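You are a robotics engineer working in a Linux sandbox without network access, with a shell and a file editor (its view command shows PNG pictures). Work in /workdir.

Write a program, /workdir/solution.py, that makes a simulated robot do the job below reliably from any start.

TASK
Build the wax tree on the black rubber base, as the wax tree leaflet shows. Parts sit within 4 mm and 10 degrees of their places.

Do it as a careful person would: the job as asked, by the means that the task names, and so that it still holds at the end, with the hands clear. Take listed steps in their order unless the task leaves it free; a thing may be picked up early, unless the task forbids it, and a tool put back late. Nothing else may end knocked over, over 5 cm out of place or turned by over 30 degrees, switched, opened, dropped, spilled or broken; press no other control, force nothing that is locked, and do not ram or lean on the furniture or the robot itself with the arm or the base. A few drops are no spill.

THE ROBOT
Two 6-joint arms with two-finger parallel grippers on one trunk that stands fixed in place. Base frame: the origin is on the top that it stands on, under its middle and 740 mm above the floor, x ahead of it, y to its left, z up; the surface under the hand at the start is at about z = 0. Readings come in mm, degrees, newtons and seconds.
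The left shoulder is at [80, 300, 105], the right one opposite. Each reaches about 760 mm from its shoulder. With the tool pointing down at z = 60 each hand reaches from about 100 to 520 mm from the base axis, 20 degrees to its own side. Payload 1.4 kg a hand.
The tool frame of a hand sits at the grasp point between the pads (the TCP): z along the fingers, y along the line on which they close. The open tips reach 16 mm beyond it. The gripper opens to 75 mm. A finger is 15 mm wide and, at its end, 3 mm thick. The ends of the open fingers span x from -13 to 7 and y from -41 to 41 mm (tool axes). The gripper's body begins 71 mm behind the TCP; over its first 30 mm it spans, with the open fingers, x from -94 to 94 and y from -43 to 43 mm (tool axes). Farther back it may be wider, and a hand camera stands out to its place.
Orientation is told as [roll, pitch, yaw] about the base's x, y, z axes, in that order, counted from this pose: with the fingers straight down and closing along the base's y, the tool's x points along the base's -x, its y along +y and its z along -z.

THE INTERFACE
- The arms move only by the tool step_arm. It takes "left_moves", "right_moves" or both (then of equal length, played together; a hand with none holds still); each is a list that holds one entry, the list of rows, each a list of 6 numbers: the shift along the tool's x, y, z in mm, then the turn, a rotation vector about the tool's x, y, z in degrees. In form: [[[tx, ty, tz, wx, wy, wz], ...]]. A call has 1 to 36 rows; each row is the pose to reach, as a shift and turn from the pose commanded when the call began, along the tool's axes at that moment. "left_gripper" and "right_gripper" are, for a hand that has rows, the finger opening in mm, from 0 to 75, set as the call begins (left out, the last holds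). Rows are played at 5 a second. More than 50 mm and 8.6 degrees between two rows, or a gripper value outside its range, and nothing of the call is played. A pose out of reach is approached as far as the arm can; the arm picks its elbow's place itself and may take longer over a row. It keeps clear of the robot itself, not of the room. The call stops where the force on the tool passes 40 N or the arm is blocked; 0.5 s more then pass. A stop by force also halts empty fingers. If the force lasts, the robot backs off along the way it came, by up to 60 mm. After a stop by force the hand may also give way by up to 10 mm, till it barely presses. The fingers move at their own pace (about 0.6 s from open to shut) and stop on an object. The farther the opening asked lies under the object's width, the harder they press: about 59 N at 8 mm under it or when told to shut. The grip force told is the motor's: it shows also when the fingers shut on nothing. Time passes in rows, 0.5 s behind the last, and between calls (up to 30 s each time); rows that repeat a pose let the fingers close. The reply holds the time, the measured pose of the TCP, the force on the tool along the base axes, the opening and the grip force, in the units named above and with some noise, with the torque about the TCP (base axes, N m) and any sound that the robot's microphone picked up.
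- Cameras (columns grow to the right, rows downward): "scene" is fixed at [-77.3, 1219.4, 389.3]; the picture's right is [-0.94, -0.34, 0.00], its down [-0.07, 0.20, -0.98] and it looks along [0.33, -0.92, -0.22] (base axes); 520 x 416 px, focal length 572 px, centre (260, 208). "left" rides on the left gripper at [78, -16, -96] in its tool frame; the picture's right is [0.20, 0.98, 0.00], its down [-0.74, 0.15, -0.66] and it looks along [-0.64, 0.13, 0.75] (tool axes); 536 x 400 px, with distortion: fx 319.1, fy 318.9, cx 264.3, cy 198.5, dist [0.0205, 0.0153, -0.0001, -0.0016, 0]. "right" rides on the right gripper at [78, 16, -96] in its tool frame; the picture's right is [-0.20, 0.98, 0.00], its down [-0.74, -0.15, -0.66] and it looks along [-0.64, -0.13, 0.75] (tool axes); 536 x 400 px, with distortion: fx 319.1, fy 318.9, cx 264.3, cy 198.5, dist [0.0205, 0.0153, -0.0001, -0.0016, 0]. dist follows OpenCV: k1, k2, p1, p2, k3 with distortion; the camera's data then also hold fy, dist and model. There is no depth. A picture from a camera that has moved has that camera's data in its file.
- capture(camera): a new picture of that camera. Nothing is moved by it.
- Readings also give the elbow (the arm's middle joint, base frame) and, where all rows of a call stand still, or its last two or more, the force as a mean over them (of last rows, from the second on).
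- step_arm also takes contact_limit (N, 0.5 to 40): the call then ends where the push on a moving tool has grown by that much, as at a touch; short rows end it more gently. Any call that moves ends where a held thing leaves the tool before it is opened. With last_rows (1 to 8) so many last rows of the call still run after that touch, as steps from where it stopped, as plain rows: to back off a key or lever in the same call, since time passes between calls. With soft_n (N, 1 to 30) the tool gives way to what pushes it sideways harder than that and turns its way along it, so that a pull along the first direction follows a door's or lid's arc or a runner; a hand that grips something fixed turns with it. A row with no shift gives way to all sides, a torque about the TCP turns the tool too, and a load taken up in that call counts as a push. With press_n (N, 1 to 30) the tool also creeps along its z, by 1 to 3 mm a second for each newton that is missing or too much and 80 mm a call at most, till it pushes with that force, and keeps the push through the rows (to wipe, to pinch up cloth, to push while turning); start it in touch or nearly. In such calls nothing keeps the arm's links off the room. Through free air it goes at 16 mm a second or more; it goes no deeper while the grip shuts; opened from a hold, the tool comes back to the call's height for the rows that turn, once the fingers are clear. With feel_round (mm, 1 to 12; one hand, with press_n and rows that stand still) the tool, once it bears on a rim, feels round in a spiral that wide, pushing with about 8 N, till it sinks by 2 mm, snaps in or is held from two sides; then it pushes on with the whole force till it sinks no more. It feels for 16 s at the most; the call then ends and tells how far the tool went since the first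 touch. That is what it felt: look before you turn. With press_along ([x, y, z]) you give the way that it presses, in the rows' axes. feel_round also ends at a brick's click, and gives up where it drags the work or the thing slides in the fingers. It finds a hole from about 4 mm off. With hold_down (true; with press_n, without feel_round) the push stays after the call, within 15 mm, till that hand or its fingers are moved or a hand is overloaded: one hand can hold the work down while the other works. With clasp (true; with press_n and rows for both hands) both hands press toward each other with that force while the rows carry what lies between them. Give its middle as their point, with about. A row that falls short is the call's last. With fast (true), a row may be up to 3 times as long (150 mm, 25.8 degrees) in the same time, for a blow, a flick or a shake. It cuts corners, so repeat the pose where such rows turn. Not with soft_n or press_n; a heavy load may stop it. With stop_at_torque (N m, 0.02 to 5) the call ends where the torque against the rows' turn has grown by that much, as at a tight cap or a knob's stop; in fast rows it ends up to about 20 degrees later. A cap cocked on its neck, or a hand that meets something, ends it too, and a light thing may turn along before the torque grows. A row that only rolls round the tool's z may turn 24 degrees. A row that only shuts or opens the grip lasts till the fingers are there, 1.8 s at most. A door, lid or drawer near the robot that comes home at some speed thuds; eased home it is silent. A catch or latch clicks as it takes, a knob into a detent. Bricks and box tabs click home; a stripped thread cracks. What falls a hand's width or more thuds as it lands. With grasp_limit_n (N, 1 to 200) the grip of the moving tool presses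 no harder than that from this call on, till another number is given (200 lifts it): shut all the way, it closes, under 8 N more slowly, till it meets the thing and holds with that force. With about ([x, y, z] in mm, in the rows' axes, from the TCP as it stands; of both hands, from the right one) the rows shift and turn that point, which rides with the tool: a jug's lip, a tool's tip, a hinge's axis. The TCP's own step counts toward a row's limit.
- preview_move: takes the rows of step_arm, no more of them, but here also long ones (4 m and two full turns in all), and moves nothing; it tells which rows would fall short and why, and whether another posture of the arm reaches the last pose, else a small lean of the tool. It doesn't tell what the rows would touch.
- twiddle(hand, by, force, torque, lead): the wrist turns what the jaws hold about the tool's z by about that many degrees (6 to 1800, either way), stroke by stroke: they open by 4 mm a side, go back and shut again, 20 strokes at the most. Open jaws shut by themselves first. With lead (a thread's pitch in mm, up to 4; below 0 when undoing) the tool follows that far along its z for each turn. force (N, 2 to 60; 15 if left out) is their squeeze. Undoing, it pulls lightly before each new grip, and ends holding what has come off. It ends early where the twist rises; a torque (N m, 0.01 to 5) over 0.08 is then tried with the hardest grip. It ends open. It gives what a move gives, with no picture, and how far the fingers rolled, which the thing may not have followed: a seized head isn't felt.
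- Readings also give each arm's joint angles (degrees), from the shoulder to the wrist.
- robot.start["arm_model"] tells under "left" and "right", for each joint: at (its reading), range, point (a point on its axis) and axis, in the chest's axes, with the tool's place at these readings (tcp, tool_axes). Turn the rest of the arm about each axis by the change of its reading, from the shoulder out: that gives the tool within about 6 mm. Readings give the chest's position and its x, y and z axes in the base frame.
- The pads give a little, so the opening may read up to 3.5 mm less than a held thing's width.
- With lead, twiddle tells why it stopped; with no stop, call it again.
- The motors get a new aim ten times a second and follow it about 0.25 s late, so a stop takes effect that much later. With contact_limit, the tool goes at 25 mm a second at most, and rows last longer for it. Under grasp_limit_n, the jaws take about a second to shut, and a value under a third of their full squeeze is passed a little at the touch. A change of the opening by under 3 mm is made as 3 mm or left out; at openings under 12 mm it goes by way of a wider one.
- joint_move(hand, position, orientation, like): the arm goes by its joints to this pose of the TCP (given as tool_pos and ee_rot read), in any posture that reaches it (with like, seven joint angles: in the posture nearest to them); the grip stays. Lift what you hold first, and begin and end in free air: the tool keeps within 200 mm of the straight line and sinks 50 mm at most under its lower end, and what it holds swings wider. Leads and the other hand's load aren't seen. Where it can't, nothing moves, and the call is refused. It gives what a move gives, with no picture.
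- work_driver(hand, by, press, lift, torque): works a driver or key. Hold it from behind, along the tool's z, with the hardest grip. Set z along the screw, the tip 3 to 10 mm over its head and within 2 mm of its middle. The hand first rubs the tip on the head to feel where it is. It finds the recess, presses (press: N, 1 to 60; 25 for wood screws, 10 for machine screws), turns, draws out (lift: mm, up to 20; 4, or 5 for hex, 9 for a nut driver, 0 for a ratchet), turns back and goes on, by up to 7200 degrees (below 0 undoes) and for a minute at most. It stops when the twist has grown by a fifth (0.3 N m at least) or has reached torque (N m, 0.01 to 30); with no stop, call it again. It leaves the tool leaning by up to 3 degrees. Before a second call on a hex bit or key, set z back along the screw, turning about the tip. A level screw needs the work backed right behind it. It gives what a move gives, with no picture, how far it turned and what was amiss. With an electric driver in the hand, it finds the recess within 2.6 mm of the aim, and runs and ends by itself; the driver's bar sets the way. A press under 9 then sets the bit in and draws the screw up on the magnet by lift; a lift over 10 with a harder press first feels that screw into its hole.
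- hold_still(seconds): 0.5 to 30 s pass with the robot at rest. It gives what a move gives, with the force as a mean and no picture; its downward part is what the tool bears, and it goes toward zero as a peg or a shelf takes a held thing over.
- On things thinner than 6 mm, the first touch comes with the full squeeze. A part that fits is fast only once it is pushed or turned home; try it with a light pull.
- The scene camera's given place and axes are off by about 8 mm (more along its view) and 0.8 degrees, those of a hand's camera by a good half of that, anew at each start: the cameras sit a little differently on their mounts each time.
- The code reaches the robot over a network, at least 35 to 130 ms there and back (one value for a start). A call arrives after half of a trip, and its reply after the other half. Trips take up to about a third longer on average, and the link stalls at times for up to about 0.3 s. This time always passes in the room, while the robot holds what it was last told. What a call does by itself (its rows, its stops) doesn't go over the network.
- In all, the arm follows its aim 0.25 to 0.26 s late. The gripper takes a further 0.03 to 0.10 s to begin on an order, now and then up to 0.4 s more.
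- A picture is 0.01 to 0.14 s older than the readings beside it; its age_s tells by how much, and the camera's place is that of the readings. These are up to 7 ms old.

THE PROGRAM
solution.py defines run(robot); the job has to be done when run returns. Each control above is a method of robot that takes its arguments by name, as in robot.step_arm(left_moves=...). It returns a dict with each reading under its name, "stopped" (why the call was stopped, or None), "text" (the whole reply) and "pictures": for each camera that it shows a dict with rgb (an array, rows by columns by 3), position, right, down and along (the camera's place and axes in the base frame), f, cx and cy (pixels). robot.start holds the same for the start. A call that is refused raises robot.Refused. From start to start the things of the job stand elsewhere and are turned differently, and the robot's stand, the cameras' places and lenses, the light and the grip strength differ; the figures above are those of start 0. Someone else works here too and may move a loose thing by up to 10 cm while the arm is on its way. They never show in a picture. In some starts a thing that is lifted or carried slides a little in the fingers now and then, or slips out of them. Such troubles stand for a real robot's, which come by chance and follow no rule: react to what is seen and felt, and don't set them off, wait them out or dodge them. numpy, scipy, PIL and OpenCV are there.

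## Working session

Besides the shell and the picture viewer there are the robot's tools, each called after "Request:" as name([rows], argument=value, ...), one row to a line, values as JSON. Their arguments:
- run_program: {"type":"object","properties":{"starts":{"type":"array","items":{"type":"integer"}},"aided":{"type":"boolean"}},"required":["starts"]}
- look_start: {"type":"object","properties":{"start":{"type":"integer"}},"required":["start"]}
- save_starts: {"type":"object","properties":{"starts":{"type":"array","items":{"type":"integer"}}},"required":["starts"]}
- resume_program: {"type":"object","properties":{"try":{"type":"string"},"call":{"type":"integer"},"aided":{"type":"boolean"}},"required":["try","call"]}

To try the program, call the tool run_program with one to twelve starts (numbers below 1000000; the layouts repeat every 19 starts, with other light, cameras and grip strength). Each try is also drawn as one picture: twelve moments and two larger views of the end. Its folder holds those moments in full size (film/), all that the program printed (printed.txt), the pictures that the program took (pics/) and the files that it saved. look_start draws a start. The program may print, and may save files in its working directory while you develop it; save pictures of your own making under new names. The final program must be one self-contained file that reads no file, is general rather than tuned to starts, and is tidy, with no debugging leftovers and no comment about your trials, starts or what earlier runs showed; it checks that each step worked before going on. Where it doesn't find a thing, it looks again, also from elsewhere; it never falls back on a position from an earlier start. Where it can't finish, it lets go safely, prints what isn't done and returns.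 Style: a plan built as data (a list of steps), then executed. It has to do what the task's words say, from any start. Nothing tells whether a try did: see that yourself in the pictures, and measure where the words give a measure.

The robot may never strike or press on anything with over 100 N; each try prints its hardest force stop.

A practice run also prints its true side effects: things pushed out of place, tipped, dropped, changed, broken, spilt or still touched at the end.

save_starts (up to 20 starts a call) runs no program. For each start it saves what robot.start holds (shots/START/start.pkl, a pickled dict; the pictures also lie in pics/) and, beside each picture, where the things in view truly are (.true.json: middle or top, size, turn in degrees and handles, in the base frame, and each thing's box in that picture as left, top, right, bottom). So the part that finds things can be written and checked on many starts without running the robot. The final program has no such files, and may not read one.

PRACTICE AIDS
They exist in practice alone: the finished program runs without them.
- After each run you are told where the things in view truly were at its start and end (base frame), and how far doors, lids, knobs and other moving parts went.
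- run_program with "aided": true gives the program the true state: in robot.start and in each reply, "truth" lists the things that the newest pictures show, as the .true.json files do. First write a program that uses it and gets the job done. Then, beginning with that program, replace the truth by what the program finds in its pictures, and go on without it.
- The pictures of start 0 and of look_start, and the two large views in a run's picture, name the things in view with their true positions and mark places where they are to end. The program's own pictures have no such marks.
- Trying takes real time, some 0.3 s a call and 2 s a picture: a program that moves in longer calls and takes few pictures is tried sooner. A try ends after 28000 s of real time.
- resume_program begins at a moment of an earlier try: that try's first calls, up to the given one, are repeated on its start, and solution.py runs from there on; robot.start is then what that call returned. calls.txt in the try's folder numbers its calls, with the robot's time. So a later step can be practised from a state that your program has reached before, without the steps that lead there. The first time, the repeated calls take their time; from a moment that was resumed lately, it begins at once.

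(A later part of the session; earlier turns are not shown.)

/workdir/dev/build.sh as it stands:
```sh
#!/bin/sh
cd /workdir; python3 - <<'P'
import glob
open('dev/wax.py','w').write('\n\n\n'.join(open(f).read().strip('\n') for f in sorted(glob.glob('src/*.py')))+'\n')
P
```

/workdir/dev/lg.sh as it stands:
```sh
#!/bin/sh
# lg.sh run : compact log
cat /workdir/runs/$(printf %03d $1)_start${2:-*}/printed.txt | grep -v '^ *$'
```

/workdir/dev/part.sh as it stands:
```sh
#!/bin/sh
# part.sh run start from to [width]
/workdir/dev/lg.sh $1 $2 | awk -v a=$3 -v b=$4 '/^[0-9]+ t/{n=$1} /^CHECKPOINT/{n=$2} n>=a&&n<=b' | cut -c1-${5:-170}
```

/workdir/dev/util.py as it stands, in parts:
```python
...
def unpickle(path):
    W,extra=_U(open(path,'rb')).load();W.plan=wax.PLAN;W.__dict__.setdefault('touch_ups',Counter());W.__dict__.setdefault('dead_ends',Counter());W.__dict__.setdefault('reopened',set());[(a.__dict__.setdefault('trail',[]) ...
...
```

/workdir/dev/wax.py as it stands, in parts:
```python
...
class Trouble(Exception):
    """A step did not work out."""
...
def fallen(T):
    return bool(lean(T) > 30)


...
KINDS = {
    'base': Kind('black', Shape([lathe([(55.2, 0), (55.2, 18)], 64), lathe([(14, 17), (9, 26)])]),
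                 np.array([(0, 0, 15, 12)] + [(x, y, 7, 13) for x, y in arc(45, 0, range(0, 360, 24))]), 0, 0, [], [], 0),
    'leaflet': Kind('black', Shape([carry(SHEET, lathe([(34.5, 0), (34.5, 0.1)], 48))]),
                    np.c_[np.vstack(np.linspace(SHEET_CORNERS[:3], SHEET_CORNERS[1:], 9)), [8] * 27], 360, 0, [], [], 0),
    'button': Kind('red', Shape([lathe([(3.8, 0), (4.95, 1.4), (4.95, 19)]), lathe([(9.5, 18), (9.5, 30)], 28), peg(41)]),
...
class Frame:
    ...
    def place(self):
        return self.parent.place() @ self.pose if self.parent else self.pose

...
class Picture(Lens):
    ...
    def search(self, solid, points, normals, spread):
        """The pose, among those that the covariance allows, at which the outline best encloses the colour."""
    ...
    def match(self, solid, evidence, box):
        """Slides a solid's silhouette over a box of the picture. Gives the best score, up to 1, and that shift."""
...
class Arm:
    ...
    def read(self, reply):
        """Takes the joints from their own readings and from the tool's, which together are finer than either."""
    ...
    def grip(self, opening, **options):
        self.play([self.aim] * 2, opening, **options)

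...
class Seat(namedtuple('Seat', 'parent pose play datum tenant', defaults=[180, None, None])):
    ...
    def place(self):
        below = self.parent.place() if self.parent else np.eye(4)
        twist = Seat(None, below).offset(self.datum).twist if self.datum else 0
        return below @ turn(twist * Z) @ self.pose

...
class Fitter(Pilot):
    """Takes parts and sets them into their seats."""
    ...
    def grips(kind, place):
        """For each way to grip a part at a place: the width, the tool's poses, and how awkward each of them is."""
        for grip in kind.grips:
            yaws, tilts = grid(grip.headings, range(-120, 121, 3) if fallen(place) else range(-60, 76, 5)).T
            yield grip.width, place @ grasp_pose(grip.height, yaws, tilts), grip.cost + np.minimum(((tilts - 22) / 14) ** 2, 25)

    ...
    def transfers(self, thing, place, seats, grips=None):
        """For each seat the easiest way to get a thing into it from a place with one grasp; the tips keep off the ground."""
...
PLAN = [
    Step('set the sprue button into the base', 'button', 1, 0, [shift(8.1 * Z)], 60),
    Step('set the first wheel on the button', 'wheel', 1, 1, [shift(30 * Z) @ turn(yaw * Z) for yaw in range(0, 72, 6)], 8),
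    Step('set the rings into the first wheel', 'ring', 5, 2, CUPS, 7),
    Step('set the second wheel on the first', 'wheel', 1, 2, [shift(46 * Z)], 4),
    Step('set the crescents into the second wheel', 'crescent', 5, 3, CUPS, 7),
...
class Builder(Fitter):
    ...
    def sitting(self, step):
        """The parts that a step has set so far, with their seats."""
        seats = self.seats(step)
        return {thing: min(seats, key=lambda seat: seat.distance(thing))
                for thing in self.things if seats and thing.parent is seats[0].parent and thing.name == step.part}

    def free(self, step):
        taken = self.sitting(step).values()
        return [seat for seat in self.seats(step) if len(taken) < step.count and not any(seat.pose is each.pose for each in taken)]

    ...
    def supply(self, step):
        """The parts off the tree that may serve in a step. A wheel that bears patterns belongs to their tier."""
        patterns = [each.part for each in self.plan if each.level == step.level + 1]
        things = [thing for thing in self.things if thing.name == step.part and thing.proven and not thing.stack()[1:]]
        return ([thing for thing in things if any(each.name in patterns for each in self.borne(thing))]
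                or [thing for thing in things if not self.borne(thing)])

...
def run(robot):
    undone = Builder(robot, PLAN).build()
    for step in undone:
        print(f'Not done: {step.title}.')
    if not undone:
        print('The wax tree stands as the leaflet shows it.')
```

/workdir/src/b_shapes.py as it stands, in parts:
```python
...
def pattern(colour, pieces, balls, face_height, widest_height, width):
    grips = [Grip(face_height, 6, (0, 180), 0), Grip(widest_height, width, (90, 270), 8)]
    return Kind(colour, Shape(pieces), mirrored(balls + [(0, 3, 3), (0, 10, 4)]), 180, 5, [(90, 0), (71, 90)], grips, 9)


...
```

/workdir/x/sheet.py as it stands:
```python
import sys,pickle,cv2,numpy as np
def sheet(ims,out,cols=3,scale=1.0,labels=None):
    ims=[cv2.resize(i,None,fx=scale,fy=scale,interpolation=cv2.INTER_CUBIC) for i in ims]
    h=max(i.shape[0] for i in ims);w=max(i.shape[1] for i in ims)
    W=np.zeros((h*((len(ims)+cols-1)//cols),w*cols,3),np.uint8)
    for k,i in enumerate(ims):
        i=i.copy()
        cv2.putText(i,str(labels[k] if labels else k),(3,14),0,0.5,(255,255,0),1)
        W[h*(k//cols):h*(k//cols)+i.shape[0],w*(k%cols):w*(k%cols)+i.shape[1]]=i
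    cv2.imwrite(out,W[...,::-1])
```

```bash
cd /workdir; sh dev/part.sh 29 40 711 727 170 | grep -v -E "nudge" | tail -22; grep -h PICK runs/029_*/printed.txt | awk '{print substr($4,1,4), $(NF-2)}' | sort | uniq -c; for d in runs/029_*; do echo -n "$d: "; grep "in hand" $d/printed.txt | tr -d '[]' | awk '{m=0;for(i=3;i<=5;i++) if(($i<0?-$i:$i)>m) m=($i<0?-$i:$i); a=0;for(i=6;i<=8;i++) if(($i<0?-$i:$i)>a) a=($i<0?-$i:$i); if(m>2.5||a>6) printf "%.1f/%.0f ",m,a}'; echo; done
```

```text
CHECKPOINT 712
TREE bu +0/0 | wh -2/0 | ri +1/0 -1/0 +3/0 +3/0 -4/7 | wh -0/0 | cr +0/4 -0/0 -2/4 -1/5 +2/0 | wh -0/0 | dr -0/6
choose cost 14  0.1 s
PICK 712 left drop(372.4,486.7,5.0 y90 l0.4 e12 m0) width 17 tilt 25
      glide left [ 25. -10.  89.  61.  -5.  14.] err [ 0.16 -0.12  0.05 -0.52 -0.27 -0.07] [354. 428. 255.] F [-0.7  0.2 -0.7]
      glide left [ 33.   8. 101.  49. -11.  33.] err [ 0.09 -0.28  0.34  0.01 -0.04  0.03] [365. 487. 101.] F [-1.9 -0.7 -0.1]
715 t1054.3 look l wh0.97/40/0 cr0.94/18/2 ri0.98/82/2 dr1.00/41/1 ri0.92/37/2 dr1.00/31/1
      glide left [ 33.  10. 107.  41. -11.  33.] err [ 0.04  0.03  0.06  0.07 -0.06  0.18] [367. 487.  68.] F [-1.   0.6  0.2]
717 t1056.4 look l wh0.88/42/0 ba1.00/46/1 dr0.98/58/1 ri0.97/39/2 dr1.00/50/3 ri0.97/39/2 dr0.97/37/2
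      glide left [ 33.  11. 112.  35. -11.  33.] err [ 0.11 -0.23  0.46 -0.21 -0.09  0.14] [366. 486.  39.] F [-0.4 -0.2 -0.2]
719 t1058.2 look l ba1.00/62/1 dr0.99/75/2 dr0.81/59/3 ri1.00/16/2 dr1.00/39/2
      error [ 2.19  0.07 -1.49  0.12 -0.13 -0.02]
721 t1059.5 look l dr0.97/79/1 ba1.00/61/0 dr0.94/62/2 dr1.00/39/1
      error [-0.28 -1.35 -0.5   0.01  0.1  -0.01]
723 t1061.4 look l ba1.00/60/0 dr0.99/78/1 dr0.90/60/2 dr1.00/39/1
      grip (0,) 16.0 26.7
725 t1063.6 look l ba1.00/60/0 dr1.00/79/2 dr*0.89/37/0
   !! 726 step_arm {'stopped': 'stopped in row 7 (left hand): the held thing left the tool; the commanded pose is now the measured one', 'stopped in row 7 (left hand)': '
   !! 726 ["left joints allow a turn about the tool's z of: [80.0, -160.0]", 'stopped in row 7 (left hand): the held thing left the tool; the commanded pose is now the me
      glide left [ 34.   8. 103.  46. -11.  32.] err [-0.06 -0.13  0.3  -0.51  0.02 -0.11] [368. 488.  92.] F [-0.2 -0.2 -0.3]
Trying again: the left arm was stopped: stopped in row 7 (left hand): the held thing left the tool; the commanded pose is now the measured one.
      grip (0,) 0.0 0.0
     12 butt 19
      7 cres 23
     53 cres 6
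     13 drop 17
      1 drop 17.305742958409155
     48 drop 6
     60 ring 6
      1 star 30
     11 star 7
     38 whee 19
runs/029_start33: 4.2/1 3.6/1 
runs/029_start34: 
runs/029_start35: 
runs/029_start36: 
runs/029_start37: 
runs/029_start39: 
runs/029_start40: 
runs/029_start41: 
runs/029_start42: 
runs/029_start43: 
runs/029_start44: 
runs/029_start45: 
```

```bash
cd /workdir; cat > dev/t2.py <<'E'
import glob,re,sys,collections
C=collections.Counter()
for f in sorted(glob.glob('/workdir/runs/0[12]*/printed.txt')):
    last=None
    for l in open(f):
        if l.startswith('PICK'):
            last=l.strip();m=re.search(r'(\w+)\(.*l([\d.]+) e.*width ([\d.]+)',l)
            if m: C[m[1],round(float(m[3])) if float(m[2])<30 else 'lying']+=1
        if last and (('held thing left' in l and l.startswith('Trying')) or "'thud'" in l): print(f.split('/')[3],last[:90],'|',l.strip()[:70])
print(sorted(C.items(),key=str))
E
python3 dev/t2.py
```

```text
022_start10 PICK 1562 right drop(442.4,-45.7,133.4 y43 l4.2 e22 m0) width 6 tilt 35 | !! 1582 step_arm {'heard': 'thud'}
024_start22 PICK 475 right crescent(244.0,-226.5,4.9 y100 l0.1 e14 m0) width 6 tilt 35 | Trying again: the right arm was stopped: stopped in row 8 (right hand)
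024_start25 PICK 719 left drop(398.1,367.3,5.0 y87 l0.3 e8 m0) width 17 tilt 30 | !! 775 step_arm {'heard': 'thud'}
024_start25 PICK 886 left drop(307.2,373.5,5.0 y84 l0.9 e10 m0) width 17 tilt 30 | Trying again: the left arm was stopped: stopped in row 9 (left hand): 
025_start29 PICK 1115 left drop(474.9,142.9,5.0 y73 l0.3 e2 m0) width 17 tilt 30 | !! 1144 step_arm {'heard': 'thud'}
029_start40 PICK 712 left drop(372.4,486.7,5.0 y90 l0.4 e12 m0) width 17 tilt 25 | Trying again: the left arm was stopped: stopped in row 7 (left hand): 
[(('button', 'lying'), 17), (('button', 19), 47), (('crescent', 'lying'), 5), (('crescent', 23), 33), (('crescent', 6), 243), (('drop', 'lying'), 10), (('drop', 17), 60), (('drop', 6), 231), (('ring', 22), 3), (('ring', 6), 265), (('star', 'lying'), 2), (('star', 19), 16), (('star', 7), 40), (('wheel', 19), 169)]
```

```bash
cd /workdir/dev; cat > t3.py <<'E'
from util import *
import glob
for f in sorted(glob.glob('/workdir/runs/029_*/printed.txt')):
    for l in open(f):
        m=re.match(r'PICK (\d+) (\w+) (\w+)\(.*l([\d.]+) e.*width ([\d.]+)',l)
        if m and float(m[4])<30 and m[3] in('drop','crescent','star') and float(m[5])>10:
            W,_=unpickle(f.replace('printed.txt',f'ck_{m[1]}.pkl'))
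            st=[s for s in PLAN if len(W.sitting(s))<s.count][0]
            o=[]
            for g in 0,1,2:
                if g>=len(KINDS[st.part].grips): continue
                tab=np.array([[t.cost for t in W.transfers(x,x.place(),W.free(st),list(W.grips(x.kind,x.place()))[g:g+1])] for x in W.supply(st)])
                o.append(f'seats {tab.min(0).round()} things {tab.min(1).round()}')
            print(f.split('/')[3],m[1],m[3],' || '.join(o))
E
OMP_NUM_THREADS=1 python3 t3.py
```

```text
029_start33 687 drop seats [10. 11. 11. 26. 11.] things [13. 11. 12. 10. 10.] || seats [15. 14. 42. 16. 19.] things [16. 14. 15. 16. 14.]
029_start35 410 crescent seats [10.  9. 10. 11.  9.] things [ 9. 17. 18. 13. 15.] || seats [12. 12. 13. 12. 14.] things [12. 12. 13. 15. 14.]
029_start35 456 crescent seats [ 9. 10. 11.  9.] things [ 9. 18. 19. 13.] || seats [ 94.  13.  12. 103.] things [12. 13. 14. 16.]
029_start35 699 drop seats [11.  9. 10. 17.  9.] things [10. 11.  9.  9.  9.] || seats [13. 14. 14. 13. inf] things [13. 14. 14. 13. 19.]
029_start37 387 crescent seats [16. 13. 11. 12. 11.] things [11. 11. 12. 13. 14.] || seats [16. 16. 15. 14. 41.] things [14. 14. 14. 15. 16.]
029_start39 469 crescent seats [16. 12. 12.] things [12. 13. 13.] || seats [15. 91. 88.] things [15. 15. 15.]
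029_start39 638 drop seats [19. 13. 11. 17. 12.] things [11. 12. 13. 14. 11.] || seats [18. 20. 18. 15. 32.] things [15. 15. 16. 17. 16.]
029_start39 689 drop seats [13. 11. 18. 12.] things [12. 13. 14. 11.] || seats [28. 18. 15. 33.] things [15. 16. 17. 16.]
029_start40 676 drop seats [ 8. 10.  8.  9. 13.] things [ 8. 20. 21. 12. 21.] || seats [inf 12. 13. 13. 13.] things [12. 13. 13. 16. 14.]
029_start40 712 drop seats [ 8.  8.  9. 13.] things [ 8. 22. 23. 12.] || seats [inf 18. 13. 13.] things [13. 13. 14. 17.]
029_start40 859 drop seats [ 8.  9. 13.] things [ 8. 22. 12.] || seats [inf 19. 13.] things [13. 13. 17.]
029_start42 413 crescent seats [ 9. 11. 10.  9. 10.] things [14.  9. 12.  9. 16.] || seats [14. 12. 13. 12. 12.] things [13. 12. 12. 12. 14.]
029_start42 457 crescent seats [ 9. 11. 10.  9.] things [15.  9. 14.  9.] || seats [114.  12.  13.  91.] things [14. 13. 13. 12.]
029_start42 687 drop seats [ 8. 10.  8. 13.  9.] things [17.  8.  8. 10. 20.] || seats [14. 13. inf 13. 14.] things [13. 13. 13. 14. 19.]
029_start42 727 drop seats [ 8. 11.  8.  9.] things [17.  9.  8. 10.] || seats [14. 13. inf 22.] things [13. 13. 13. 14.]
029_start44 423 crescent seats [ 9.  9.  9.  9. 10.] things [ 9.  9.  9. 14. 10.] || seats [12. 11. 11. 12. 12.] things [11. 11. 11. 12. 14.]
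029_start44 705 drop seats [ 8. 10.  8.  9. 10.] things [13. 13. 14.  8.  9.] || seats [18. 12. 13. 13. 13.] things [12. 12. 12. 14. 16.]
029_start44 750 drop seats [ 8.  8.  9. 10.] things [13. 14.  8.  9.] || seats [21. 19. 13. 13.] things [13. 13. 14. 16.]
029_start45 648 drop seats [ 9. 23.  9. 10.] things [10.  9. 10. 10.] || seats [inf 13. 15. 22.] things [13. 13. 13. 23.]
```

```bash
cd /workdir; sed -i 's/Grip(widest_height, width, (90, 270), 8)\]/Grip(widest_height, width, (90, 270), 25)]/' src/b_shapes.py; sh dev/build.sh; cat > dev/drops.py <<'E'
import random
def with_drops(R,picks,seed):
    """lets the part go in mid-carry at the given fresh picks"""
    rnd=random.Random(seed);opk=Fitter.pick;og=Arm.glide;seen=[];due=[]
    def pick(s,arm,t,g,w):
        fresh=not t.parent and not fallen(t.pose)
        n=sum(len(s.sitting(st)) for st in PLAN)
        opk(s,arm,t,g,w)
        if fresh and n in picks and n not in seen:
            seen.append(n);due[:]=[arm]
    def glide(a,g,*b,**k):
        if due and a is due[0] and a.held:
            due.clear();og(a,a.joints+rnd.uniform(.2,.8)*(g-a.joints),*b,**k)
            print('   !! DROP',R.n,a.held.name,a.held.place()[:3,3]);a.grip(a.opening+12);raise Trouble('dropped on purpose')
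        og(a,g,*b,**k)
    Fitter.pick=pick;Arm.glide=glide
E
cat > dev/fresh.py <<'E'
exec(open('/workdir/dev/drops.py').read())
seed=int(R.start['pictures']['left']['rgb'].sum())
rr=random.Random(seed)
with_drops(R,[rr.choice([0,1,7,13,19]),rr.choice([2,3,4,5,6,8,9,10,11,12,14,15,16,17,18])],seed)
wax.run(R)
E
```

```text
(no output)
```

Request:
run_program(starts=[46,47,48,49,50,51,52,53], aided=true)

```text
start 46: the program ran to its end; ended at 1729 s after 1224 calls; force stops 0; side effects: none; picture: runs/030_start46/film.png
truly, at the start (base frame, mm): rubber sprue base middle [377.0, 256.0, 13.0], turned 135.0 degrees; wax sprue button middle [214.0, 349.0, 21.0], turned -143.0 degrees; wax runner wheel middle [358.0, 563.0, 29.0], turned -80.0 degrees; wax runner wheel middle [140.0, 556.0, 29.0], turned -177.0 degrees; wax runner wheel middle [497.0, 541.0, 29.0], turned -14.0 degrees; wax drop pattern middle [260.0, 413.0, 24.0], turned -89.0 degrees; wax drop pattern middle [306.0, 414.0, 24.0], turned -89.0 degrees; wax drop pattern middle [352.0, 416.0, 24.0], turned -89.0 degrees; wax drop pattern middle [398.0, 417.0, 24.0], turned -89.0 degrees; wax drop pattern middle [444.0, 418.0, 24.0], turned -89.0 degrees; wax star pattern middle [177.0, 401.0, 24.0], turned -112.0 degrees; copper hook middle [238.0, -330.0, 38.0], turned -90.0 degrees; plating rack frame middle [390.0, -360.0, 108.0], turned -90.0 degrees; copper hook middle [238.0, -390.0, 38.0], turned -90.0 degrees; hook block middle [225.0, -360.0, 10.0], turned -90.0 degrees; pronged bar middle [350.0, -186.0, 9.0], turned 0.0 degrees
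truly, at the end (base frame, mm): rubber sprue base middle [377.0, 256.0, 13.0], turned 135.0 degrees; wax runner wheel middle [376.0, 259.0, 112.0], turned -157.0 degrees; wax ring pattern middle [346.0, 254.0, 60.0], turned -85.0 degrees; wax ring pattern middle [401.0, 276.0, 60.0], turned -49.0 degrees; wax runner wheel middle [379.0, 258.0, 66.0], turned 130.0 degrees; wax runner wheel middle [374.0, 255.0, 158.0], turned -86.0 degrees; wax drop pattern middle [346.0, 254.0, 151.0], turned 92.0 degrees; wax drop pattern middle [403.0, 239.0, 151.0], turned -123.0 degrees; wax drop pattern middle [366.0, 284.0, 151.0], turned 22.0 degrees; wax drop pattern middle [368.0, 227.0, 151.0], turned -17.0 degrees; wax star pattern middle [237.0, 428.0, 17.0], turned 111.0 degrees; copper hook middle [238.0, -330.0, 38.0], turned -90.0 degrees; copper hook middle [238.0, -390.0, 38.0], turned -90.0 degrees; sprue block middle [240.0, 269.0, 9.0], turned -91.0 degrees; hook block middle [225.0, -360.0, 10.0], turned -90.0 degrees; plating rack frame middle [390.0, -360.0, 108.0], turned -90.0 degrees

start 47: the program ran to its end; ended at 1922 s after 1629 calls; force stops 2, the hardest at 40 N; side effects: none; picture: runs/030_start47/film.png
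truly, at the start (base frame, mm): rubber sprue base middle [349.0, 256.0, 13.0], turned 74.0 degrees; wax sprue button middle [271.0, 239.0, 9.0], turned -104.0 degrees; wax runner wheel middle [137.0, 475.0, 29.0], turned 146.0 degrees; wax ring pattern middle [271.0, 60.0, 24.0], turned -90.0 degrees; wax ring pattern middle [317.0, 60.0, 24.0], turned -90.0 degrees; wax ring pattern middle [363.0, 61.0, 24.0], turned -90.0 degrees; wax ring pattern middle [409.0, 61.0, 24.0], turned -90.0 degrees; wax ring pattern middle [455.0, 61.0, 24.0], turned -90.0 degrees; wax runner wheel middle [250.0, 499.0, 29.0], turned -46.0 degrees; wax crescent pattern middle [271.0, 110.0, 20.0], turned -90.0 degrees; wax crescent pattern middle [317.0, 110.0, 20.0], turned -90.0 degrees; wax crescent pattern middle [363.0, 111.0, 20.0], turned -90.0 degrees; wax crescent pattern middle [409.0, 111.0, 20.0], turned -90.0 degrees; wax crescent pattern middle [455.0, 111.0, 20.0], turned -90.0 degrees; wax runner wheel middle [413.0, 585.0, 29.0], turned 151.0 degrees; wax drop pattern middle [248.0, 388.0, 24.0], turned -83.0 degrees
truly, at the end (base frame, mm): rubber sprue base middle [349.0, 257.0, 13.0], turned 74.0 degrees; wax runner wheel middle [349.0, 254.0, 112.0], turned -17.0 degrees; wax ring pattern middle [374.0, 278.0, 60.0], turned -57.0 degrees; wax ring pattern middle [339.0, 286.0, 60.0], turned 25.0 degrees; wax ring pattern middle [320.0, 257.0, 60.0], turned -92.0 degrees; wax runner wheel middle [347.0, 256.0, 66.0], turned -88.0 degrees; wax crescent pattern middle [319.0, 256.0, 102.0], turned -91.0 degrees; wax crescent pattern middle [375.0, 239.0, 102.0], turned 54.0 degrees; wax crescent pattern middle [341.0, 227.0, 102.0], turned -17.0 degrees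; wax crescent pattern middle [339.0, 286.0, 102.0], turned 19.0 degrees; wax crescent pattern middle [374.0, 276.0, 102.0], turned -53.0 degrees; wax runner wheel middle [352.0, 258.0, 158.0], turned 129.0 degrees; wax drop pattern middle [318.0, 255.0, 151.0], turned 93.0 degrees; wax drop pattern middle [343.0, 227.0, 151.0], turned -14.0 degrees; wax drop pattern middle [374.0, 276.0, 151.0], turned -52.0 degrees; wax drop pattern middle [341.0, 285.0, 151.0], turned 18.0 degrees

start 48: the program ran to its end; ended at 1273 s after 1038 calls; force stops 0; side effects: none; picture: runs/030_start48/film.png
truly, at the start (base frame, mm): rubber sprue base middle [424.0, -14.0, 13.0], turned 165.0 degrees; wax sprue button middle [128.0, -64.0, 21.0], turned -172.0 degrees; wax runner wheel middle [215.0, 311.0, 29.0], turned 51.0 degrees; wax ring pattern middle [256.0, -217.0, 24.0], turned -87.0 degrees; wax ring pattern middle [302.0, -215.0, 24.0], turned -87.0 degrees; wax ring pattern middle [348.0, -213.0, 24.0], turned -87.0 degrees; wax ring pattern middle [394.0, -211.0, 24.0], turned -87.0 degrees; wax ring pattern middle [440.0, -208.0, 24.0], turned -87.0 degrees; wax runner wheel middle [176.0, 154.0, 29.0], turned -105.0 degrees; wax crescent pattern middle [300.0, -165.0, 20.0], turned -87.0 degrees; wax crescent pattern middle [346.0, -163.0, 20.0], turned -87.0 degrees; wax crescent pattern middle [391.0, -161.0, 20.0], turned -87.0 degrees; wax crescent pattern middle [437.0, -159.0, 20.0], turned -87.0 degrees; wax runner wheel middle [304.0, 30.0, 29.0], turned 98.0 degrees; wax drop pattern middle [376.0, 167.0, 24.0], turned -100.0 degrees; wax drop pattern middle [422.0, 158.0, 24.0], turned -100.0 degrees
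truly, at the end (base frame, mm): rubber sprue base middle [424.0, -14.0, 13.0], turned 165.0 degrees; wax runner wheel middle [426.0, -13.0, 112.0], turned 100.0 degrees; wax ring pattern middle [428.0, 17.0, 60.0], turned 172.0 degrees; wax ring pattern middle [403.0, -36.0, 60.0], turned 135.0 degrees; wax ring pattern middle [438.0, -41.0, 60.0], turned -149.0 degrees; wax ring pattern middle [396.0, 0.0, 60.0], turned -118.0 degrees; wax runner wheel middle [423.0, -11.0, 158.0], turned 175.0 degrees; wax crescent pattern middle [402.0, -36.0, 102.0], turned 136.0 degrees; wax crescent pattern middle [428.0, 17.0, 102.0], turned 173.0 degrees; wax crescent pattern middle [438.0, -41.0, 102.0], turned -151.0 degrees; wax crescent pattern middle [396.0, 0.0, 102.0], turned -113.0 degrees; wax runner wheel middle [427.0, -13.0, 66.0], turned 100.0 degrees; wax drop pattern middle [452.0, -8.0, 151.0], turned -80.0 degrees; wax drop pattern middle [402.0, -35.0, 151.0], turned -44.0 degrees; wax drop pattern middle [396.0, 0.0, 151.0], turned 64.0 degrees; wax drop pattern middle [424.0, 17.0, 151.0], turned -8.0 degrees

start 49: the program ran to its end; ended at 1454 s after 1211 calls; force stops 0; side effects: none; picture: runs/030_start49/film.png
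truly, at the start (base frame, mm): rubber sprue base middle [334.0, -17.0, 13.0], turned 18.0 degrees; wax ring pattern middle [208.0, -306.0, 24.0], turned -67.0 degrees; wax ring pattern middle [250.0, -288.0, 24.0], turned -67.0 degrees; wax ring pattern middle [293.0, -270.0, 24.0], turned -67.0 degrees; wax ring pattern middle [335.0, -253.0, 24.0], turned -67.0 degrees; wax ring pattern middle [378.0, -235.0, 24.0], turned -67.0 degrees; wax runner wheel middle [281.0, 264.0, 29.0], turned 96.0 degrees; wax crescent pattern middle [189.0, -260.0, 20.0], turned -67.0 degrees; wax crescent pattern middle [231.0, -242.0, 20.0], turned -67.0 degrees; wax crescent pattern middle [274.0, -224.0, 20.0], turned -67.0 degrees; wax crescent pattern middle [316.0, -207.0, 20.0], turned -67.0 degrees; wax crescent pattern middle [358.0, -189.0, 20.0], turned -67.0 degrees; wax runner wheel middle [407.0, 283.0, 29.0], turned 159.0 degrees; wax drop pattern middle [258.0, 100.0, 24.0], turned -90.0 degrees; wax drop pattern middle [304.0, 100.0, 24.0], turned -90.0 degrees; wax drop pattern middle [350.0, 100.0, 24.0], turned -90.0 degrees
truly, at the end (base frame, mm): rubber sprue base middle [334.0, -17.0, 13.0], turned 18.0 degrees; wax sprue button middle [334.0, -16.0, 28.0], turned -152.0 degrees; wax runner wheel middle [334.0, -14.0, 158.0], turned 178.0 degrees; wax ring pattern middle [315.0, -41.0, 60.0], turned 145.0 degrees; wax ring pattern middle [352.0, -42.0, 60.0], turned 33.0 degrees; wax ring pattern middle [362.0, -6.0, 60.0], turned 110.0 degrees; wax ring pattern middle [304.0, -6.0, 60.0], turned 68.0 degrees; wax runner wheel middle [337.0, -16.0, 66.0], turned 106.0 degrees; wax crescent pattern middle [351.0, -43.0, 102.0], turned 32.0 degrees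; wax runner wheel middle [337.0, -16.0, 112.0], turned 105.0 degrees; wax drop pattern middle [353.0, -43.0, 151.0], turned -145.0 degrees; wax drop pattern middle [365.0, -10.0, 151.0], turned -71.0 degrees; wax drop pattern middle [315.0, -42.0, 151.0], turned -36.0 degrees; wax drop pattern middle [305.0, -8.0, 151.0], turned -110.0 degrees; wax drop pattern middle [337.0, 14.0, 151.0], turned -2.0 degrees; wax star pattern middle [334.0, -17.0, 199.0], turned -144.0 degrees

start 50: the program ran to its end; ended at 1940 s after 1412 calls; force stops 0; side effects: none; picture: runs/030_start50/film.png
truly, at the start (base frame, mm): rubber sprue base middle [343.0, -28.0, 13.0], turned -34.0 degrees; wax sprue button middle [463.0, -49.0, 21.0], turned 102.0 degrees; wax runner wheel middle [80.0, 148.0, 29.0], turned 94.0 degrees; wax ring pattern middle [215.0, -285.0, 24.0], turned -66.0 degrees; wax ring pattern middle [257.0, -266.0, 24.0], turned -66.0 degrees; wax ring pattern middle [299.0, -247.0, 24.0], turned -66.0 degrees; wax ring pattern middle [341.0, -228.0, 24.0], turned -66.0 degrees; wax ring pattern middle [383.0, -209.0, 24.0], turned -66.0 degrees; wax runner wheel middle [323.0, 281.0, 29.0], turned 12.0 degrees; wax crescent pattern middle [195.0, -239.0, 20.0], turned -66.0 degrees; wax crescent pattern middle [237.0, -220.0, 20.0], turned -66.0 degrees; wax crescent pattern middle [278.0, -201.0, 20.0], turned -66.0 degrees; wax crescent pattern middle [320.0, -182.0, 20.0], turned -66.0 degrees; wax crescent pattern middle [362.0, -163.0, 20.0], turned -66.0 degrees; wax runner wheel middle [580.0, 247.0, 29.0], turned -88.0 degrees; wax drop pattern middle [227.0, 138.0, 24.0], turned -87.0 degrees
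truly, at the end (base frame, mm): rubber sprue base middle [332.0, 4.0, 13.0], turned -69.0 degrees; wax runner wheel middle [331.0, 1.0, 66.0], turned -1.0 degrees; wax ring pattern middle [301.0, -3.0, 60.0], turned -101.0 degrees; wax ring pattern middle [314.0, 31.0, 60.0], turned 72.0 degrees; wax runner wheel middle [328.0, 3.0, 112.0], turned -71.0 degrees; wax crescent pattern middle [114.0, -327.0, 3.0], turned -33.0 degrees; wax crescent pattern middle [112.0, -276.0, 3.0], turned 150.0 degrees; wax crescent pattern middle [302.0, -6.0, 102.0], turned -64.0 degrees; wax runner wheel middle [330.0, 7.0, 158.0], turned -146.0 degrees; wax drop pattern middle [361.0, -7.0, 151.0], turned -109.0 degrees; wax drop pattern middle [331.0, -28.0, 151.0], turned -2.0 degrees; wax drop pattern middle [351.0, 28.0, 151.0], turned -39.0 degrees; wax drop pattern middle [301.0, -3.0, 151.0], turned -75.0 degrees; wax drop pattern middle [314.0, 30.0, 151.0], turned -147.0 degrees; wax star pattern middle [332.0, 4.0, 199.0], turned 142.0 degrees; wide pattern board middle [213.0, -315.0, 20.0], turned -179.0 degrees

start 51: the program ran to its end; ended at 1349 s after 935 calls; force stops 0; side effects: none; picture: runs/030_start51/film.png
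truly, at the start (base frame, mm): rubber sprue base middle [349.0, 88.0, 13.0], turned -100.0 degrees; wax sprue button middle [191.0, -34.0, 21.0], turned -41.0 degrees; wax runner wheel middle [140.0, 201.0, 29.0], turned -47.0 degrees; wax ring pattern middle [136.0, -158.0, 24.0], turned -87.0 degrees; wax ring pattern middle [182.0, -155.0, 24.0], turned -87.0 degrees; wax runner wheel middle [232.0, 328.0, 29.0], turned 63.0 degrees; wax crescent pattern middle [133.0, -108.0, 20.0], turned -87.0 degrees; wax crescent pattern middle [179.0, -105.0, 20.0], turned -87.0 degrees; wax crescent pattern middle [225.0, -103.0, 20.0], turned -87.0 degrees; wax crescent pattern middle [271.0, -101.0, 20.0], turned -87.0 degrees; wax crescent pattern middle [317.0, -98.0, 20.0], turned -87.0 degrees; wax runner wheel middle [384.0, 316.0, 29.0], turned 95.0 degrees; wax drop pattern middle [258.0, 197.0, 24.0], turned -87.0 degrees; wax drop pattern middle [304.0, 199.0, 24.0], turned -87.0 degrees; wax drop pattern middle [350.0, 201.0, 24.0], turned -87.0 degrees; wax drop pattern middle [395.0, 203.0, 24.0], turned -87.0 degrees
truly, at the end (base frame, mm): rubber sprue base middle [349.0, 88.0, 13.0], turned -100.0 degrees; wax ring pattern middle [366.0, 114.0, 60.0], turned -33.0 degrees; wax ring pattern middle [379.0, 80.0, 60.0], turned -105.0 degrees; wax runner wheel middle [346.0, 87.0, 66.0], turned -69.0 degrees; wax runner wheel middle [373.0, 159.0, 37.0], turned 25.0 degrees; wax drop pattern middle [258.0, 197.0, 24.0], turned -87.0 degrees; wax drop pattern middle [304.0, 199.0, 24.0], turned -87.0 degrees; wax drop pattern middle [350.0, 201.0, 24.0], turned -87.0 degrees; wax drop pattern middle [441.0, 205.0, 24.0], turned -87.0 degrees; wax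 star pattern middle [396.0, -29.0, 24.0], turned -146.0 degrees; pronged bar middle [350.0, -330.0, 9.0], turned 0.0 degrees; pronged bar middle [350.0, -274.0, 9.0], turned 0.0 degrees; pronged bar middle [350.0, -386.0, 9.0], turned 0.0 degrees; narrow pattern board middle [350.0, 201.0, 7.0], turned -87.0 degrees; wide pattern board middle [227.0, -128.0, 7.0], turned -87.0 degrees; copper hook middle [238.0, -530.0, 38.0], turned -90.0 degrees

start 52: the program ran to its end; ended at 1266 s after 1088 calls; force stops 0; side effects: none; picture: runs/030_start52/film.png
truly, at the start (base frame, mm): rubber sprue base middle [392.0, 84.0, 13.0], turned 64.0 degrees; wax sprue button middle [443.0, 400.0, 21.0], turned 79.0 degrees; wax ring pattern middle [222.0, -123.0, 24.0], turned -84.0 degrees; wax ring pattern middle [268.0, -118.0, 24.0], turned -84.0 degrees; wax ring pattern middle [314.0, -113.0, 24.0], turned -84.0 degrees; wax ring pattern middle [360.0, -109.0, 24.0], turned -84.0 degrees; wax ring pattern middle [405.0, -104.0, 24.0], turned -84.0 degrees; wax runner wheel middle [345.0, 308.0, 29.0], turned 171.0 degrees; wax crescent pattern middle [217.0, -73.0, 20.0], turned -84.0 degrees; wax crescent pattern middle [263.0, -68.0, 20.0], turned -84.0 degrees; wax crescent pattern middle [309.0, -64.0, 20.0], turned -84.0 degrees; wax crescent pattern middle [354.0, -59.0, 20.0], turned -84.0 degrees; wax crescent pattern middle [400.0, -54.0, 20.0], turned -84.0 degrees; wax runner wheel middle [511.0, 370.0, 29.0], turned 71.0 degrees; wax drop pattern middle [304.0, 200.0, 24.0], turned -90.0 degrees; wax drop pattern middle [350.0, 200.0, 24.0], turned -90.0 degrees
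truly, at the end (base frame, mm): rubber sprue base middle [392.0, 84.0, 13.0], turned 64.0 degrees; wax runner wheel middle [389.0, 86.0, 158.0], turned -135.0 degrees; wax ring pattern middle [370.0, 107.0, 60.0], turned -134.0 degrees; wax runner wheel middle [394.0, 84.0, 66.0], turned 80.0 degrees; wax drop pattern middle [422.0, 77.0, 151.0], turned -97.0 degrees; wax drop pattern middle [396.0, 54.0, 151.0], turned 10.0 degrees; wax drop pattern middle [405.0, 112.0, 151.0], turned -26.0 degrees; wax star pattern middle [391.0, 84.0, 199.0], turned 150.0 degrees; pronged bar middle [350.0, -330.0, 9.0], turned 0.0 degrees; pronged bar middle [350.0, -274.0, 9.0], turned 0.0 degrees; pronged bar middle [350.0, -386.0, 9.0], turned 0.0 degrees; narrow pattern board middle [351.0, 200.0, 7.0], turned -90.0 degrees; copper hook middle [238.0, -530.0, 38.0], turned -90.0 degrees; sprue block middle [225.0, 70.0, 9.0], turned -90.0 degrees; wide pattern board middle [313.0, -89.0, 7.0], turned -84.0 degrees; hook block middle [225.0, -560.0, 10.0], turned -90.0 degrees

start 53: the program ran to its end; ended at 1210 s after 934 calls; force stops 0; side effects: none; picture: runs/030_start53/film.png
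truly, at the start (base frame, mm): rubber sprue base middle [361.0, -64.0, 13.0], turned 62.0 degrees; wax sprue button middle [180.0, -46.0, 21.0], turned -107.0 degrees; wax runner wheel middle [169.0, 235.0, 29.0], turned -19.0 degrees; wax ring pattern middle [185.0, -277.0, 24.0], turned -79.0 degrees; wax ring pattern middle [230.0, -269.0, 24.0], turned -79.0 degrees; wax ring pattern middle [276.0, -260.0, 24.0], turned -79.0 degrees; wax ring pattern middle [321.0, -252.0, 24.0], turned -79.0 degrees; wax ring pattern middle [366.0, -243.0, 24.0], turned -79.0 degrees; wax runner wheel middle [362.0, 285.0, 29.0], turned -110.0 degrees; wax crescent pattern middle [176.0, -228.0, 20.0], turned -79.0 degrees; wax crescent pattern middle [221.0, -219.0, 20.0], turned -79.0 degrees; wax crescent pattern middle [266.0, -211.0, 20.0], turned -79.0 degrees; wax crescent pattern middle [312.0, -203.0, 20.0], turned -79.0 degrees; wax crescent pattern middle [357.0, -194.0, 20.0], turned -79.0 degrees; wax runner wheel middle [521.0, 291.0, 29.0], turned -105.0 degrees; wax drop pattern middle [176.0, 68.0, 24.0], turned -86.0 degrees
truly, at the end (base frame, mm): rubber sprue base middle [361.0, -64.0, 13.0], turned 62.0 degrees; wax sprue button middle [361.0, -64.0, 28.0], turned 173.0 degrees; wax runner wheel middle [358.0, -65.0, 112.0], turned -68.0 degrees; wax ring pattern middle [378.0, -37.0, 60.0], turned -34.0 degrees; wax ring pattern middle [332.0, -75.0, 60.0], turned -67.0 degrees; wax ring pattern middle [391.0, -71.0, 60.0], turned 78.0 degrees; wax ring pattern middle [341.0, -40.0, 60.0], turned 42.0 degrees; wax ring pattern middle [363.0, -94.0, 60.0], turned 6.0 degrees; wax runner wheel middle [362.0, -61.0, 66.0], turned 147.0 degrees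; wax crescent pattern middle [206.0, -187.0, 3.0], turned -70.0 degrees; wax crescent pattern middle [226.0, -224.0, 20.0], turned -79.0 degrees; wax crescent pattern middle [271.0, -215.0, 20.0], turned -79.0 degrees; wax crescent pattern middle [316.0, -206.0, 20.0], turned -79.0 degrees; wax crescent pattern middle [361.0, -198.0, 20.0], turned -79.0 degrees; wax runner wheel middle [533.0, 297.0, 29.0], turned -112.0 degrees; wax drop pattern middle [313.0, 76.0, 24.0], turned -86.0 degrees
```

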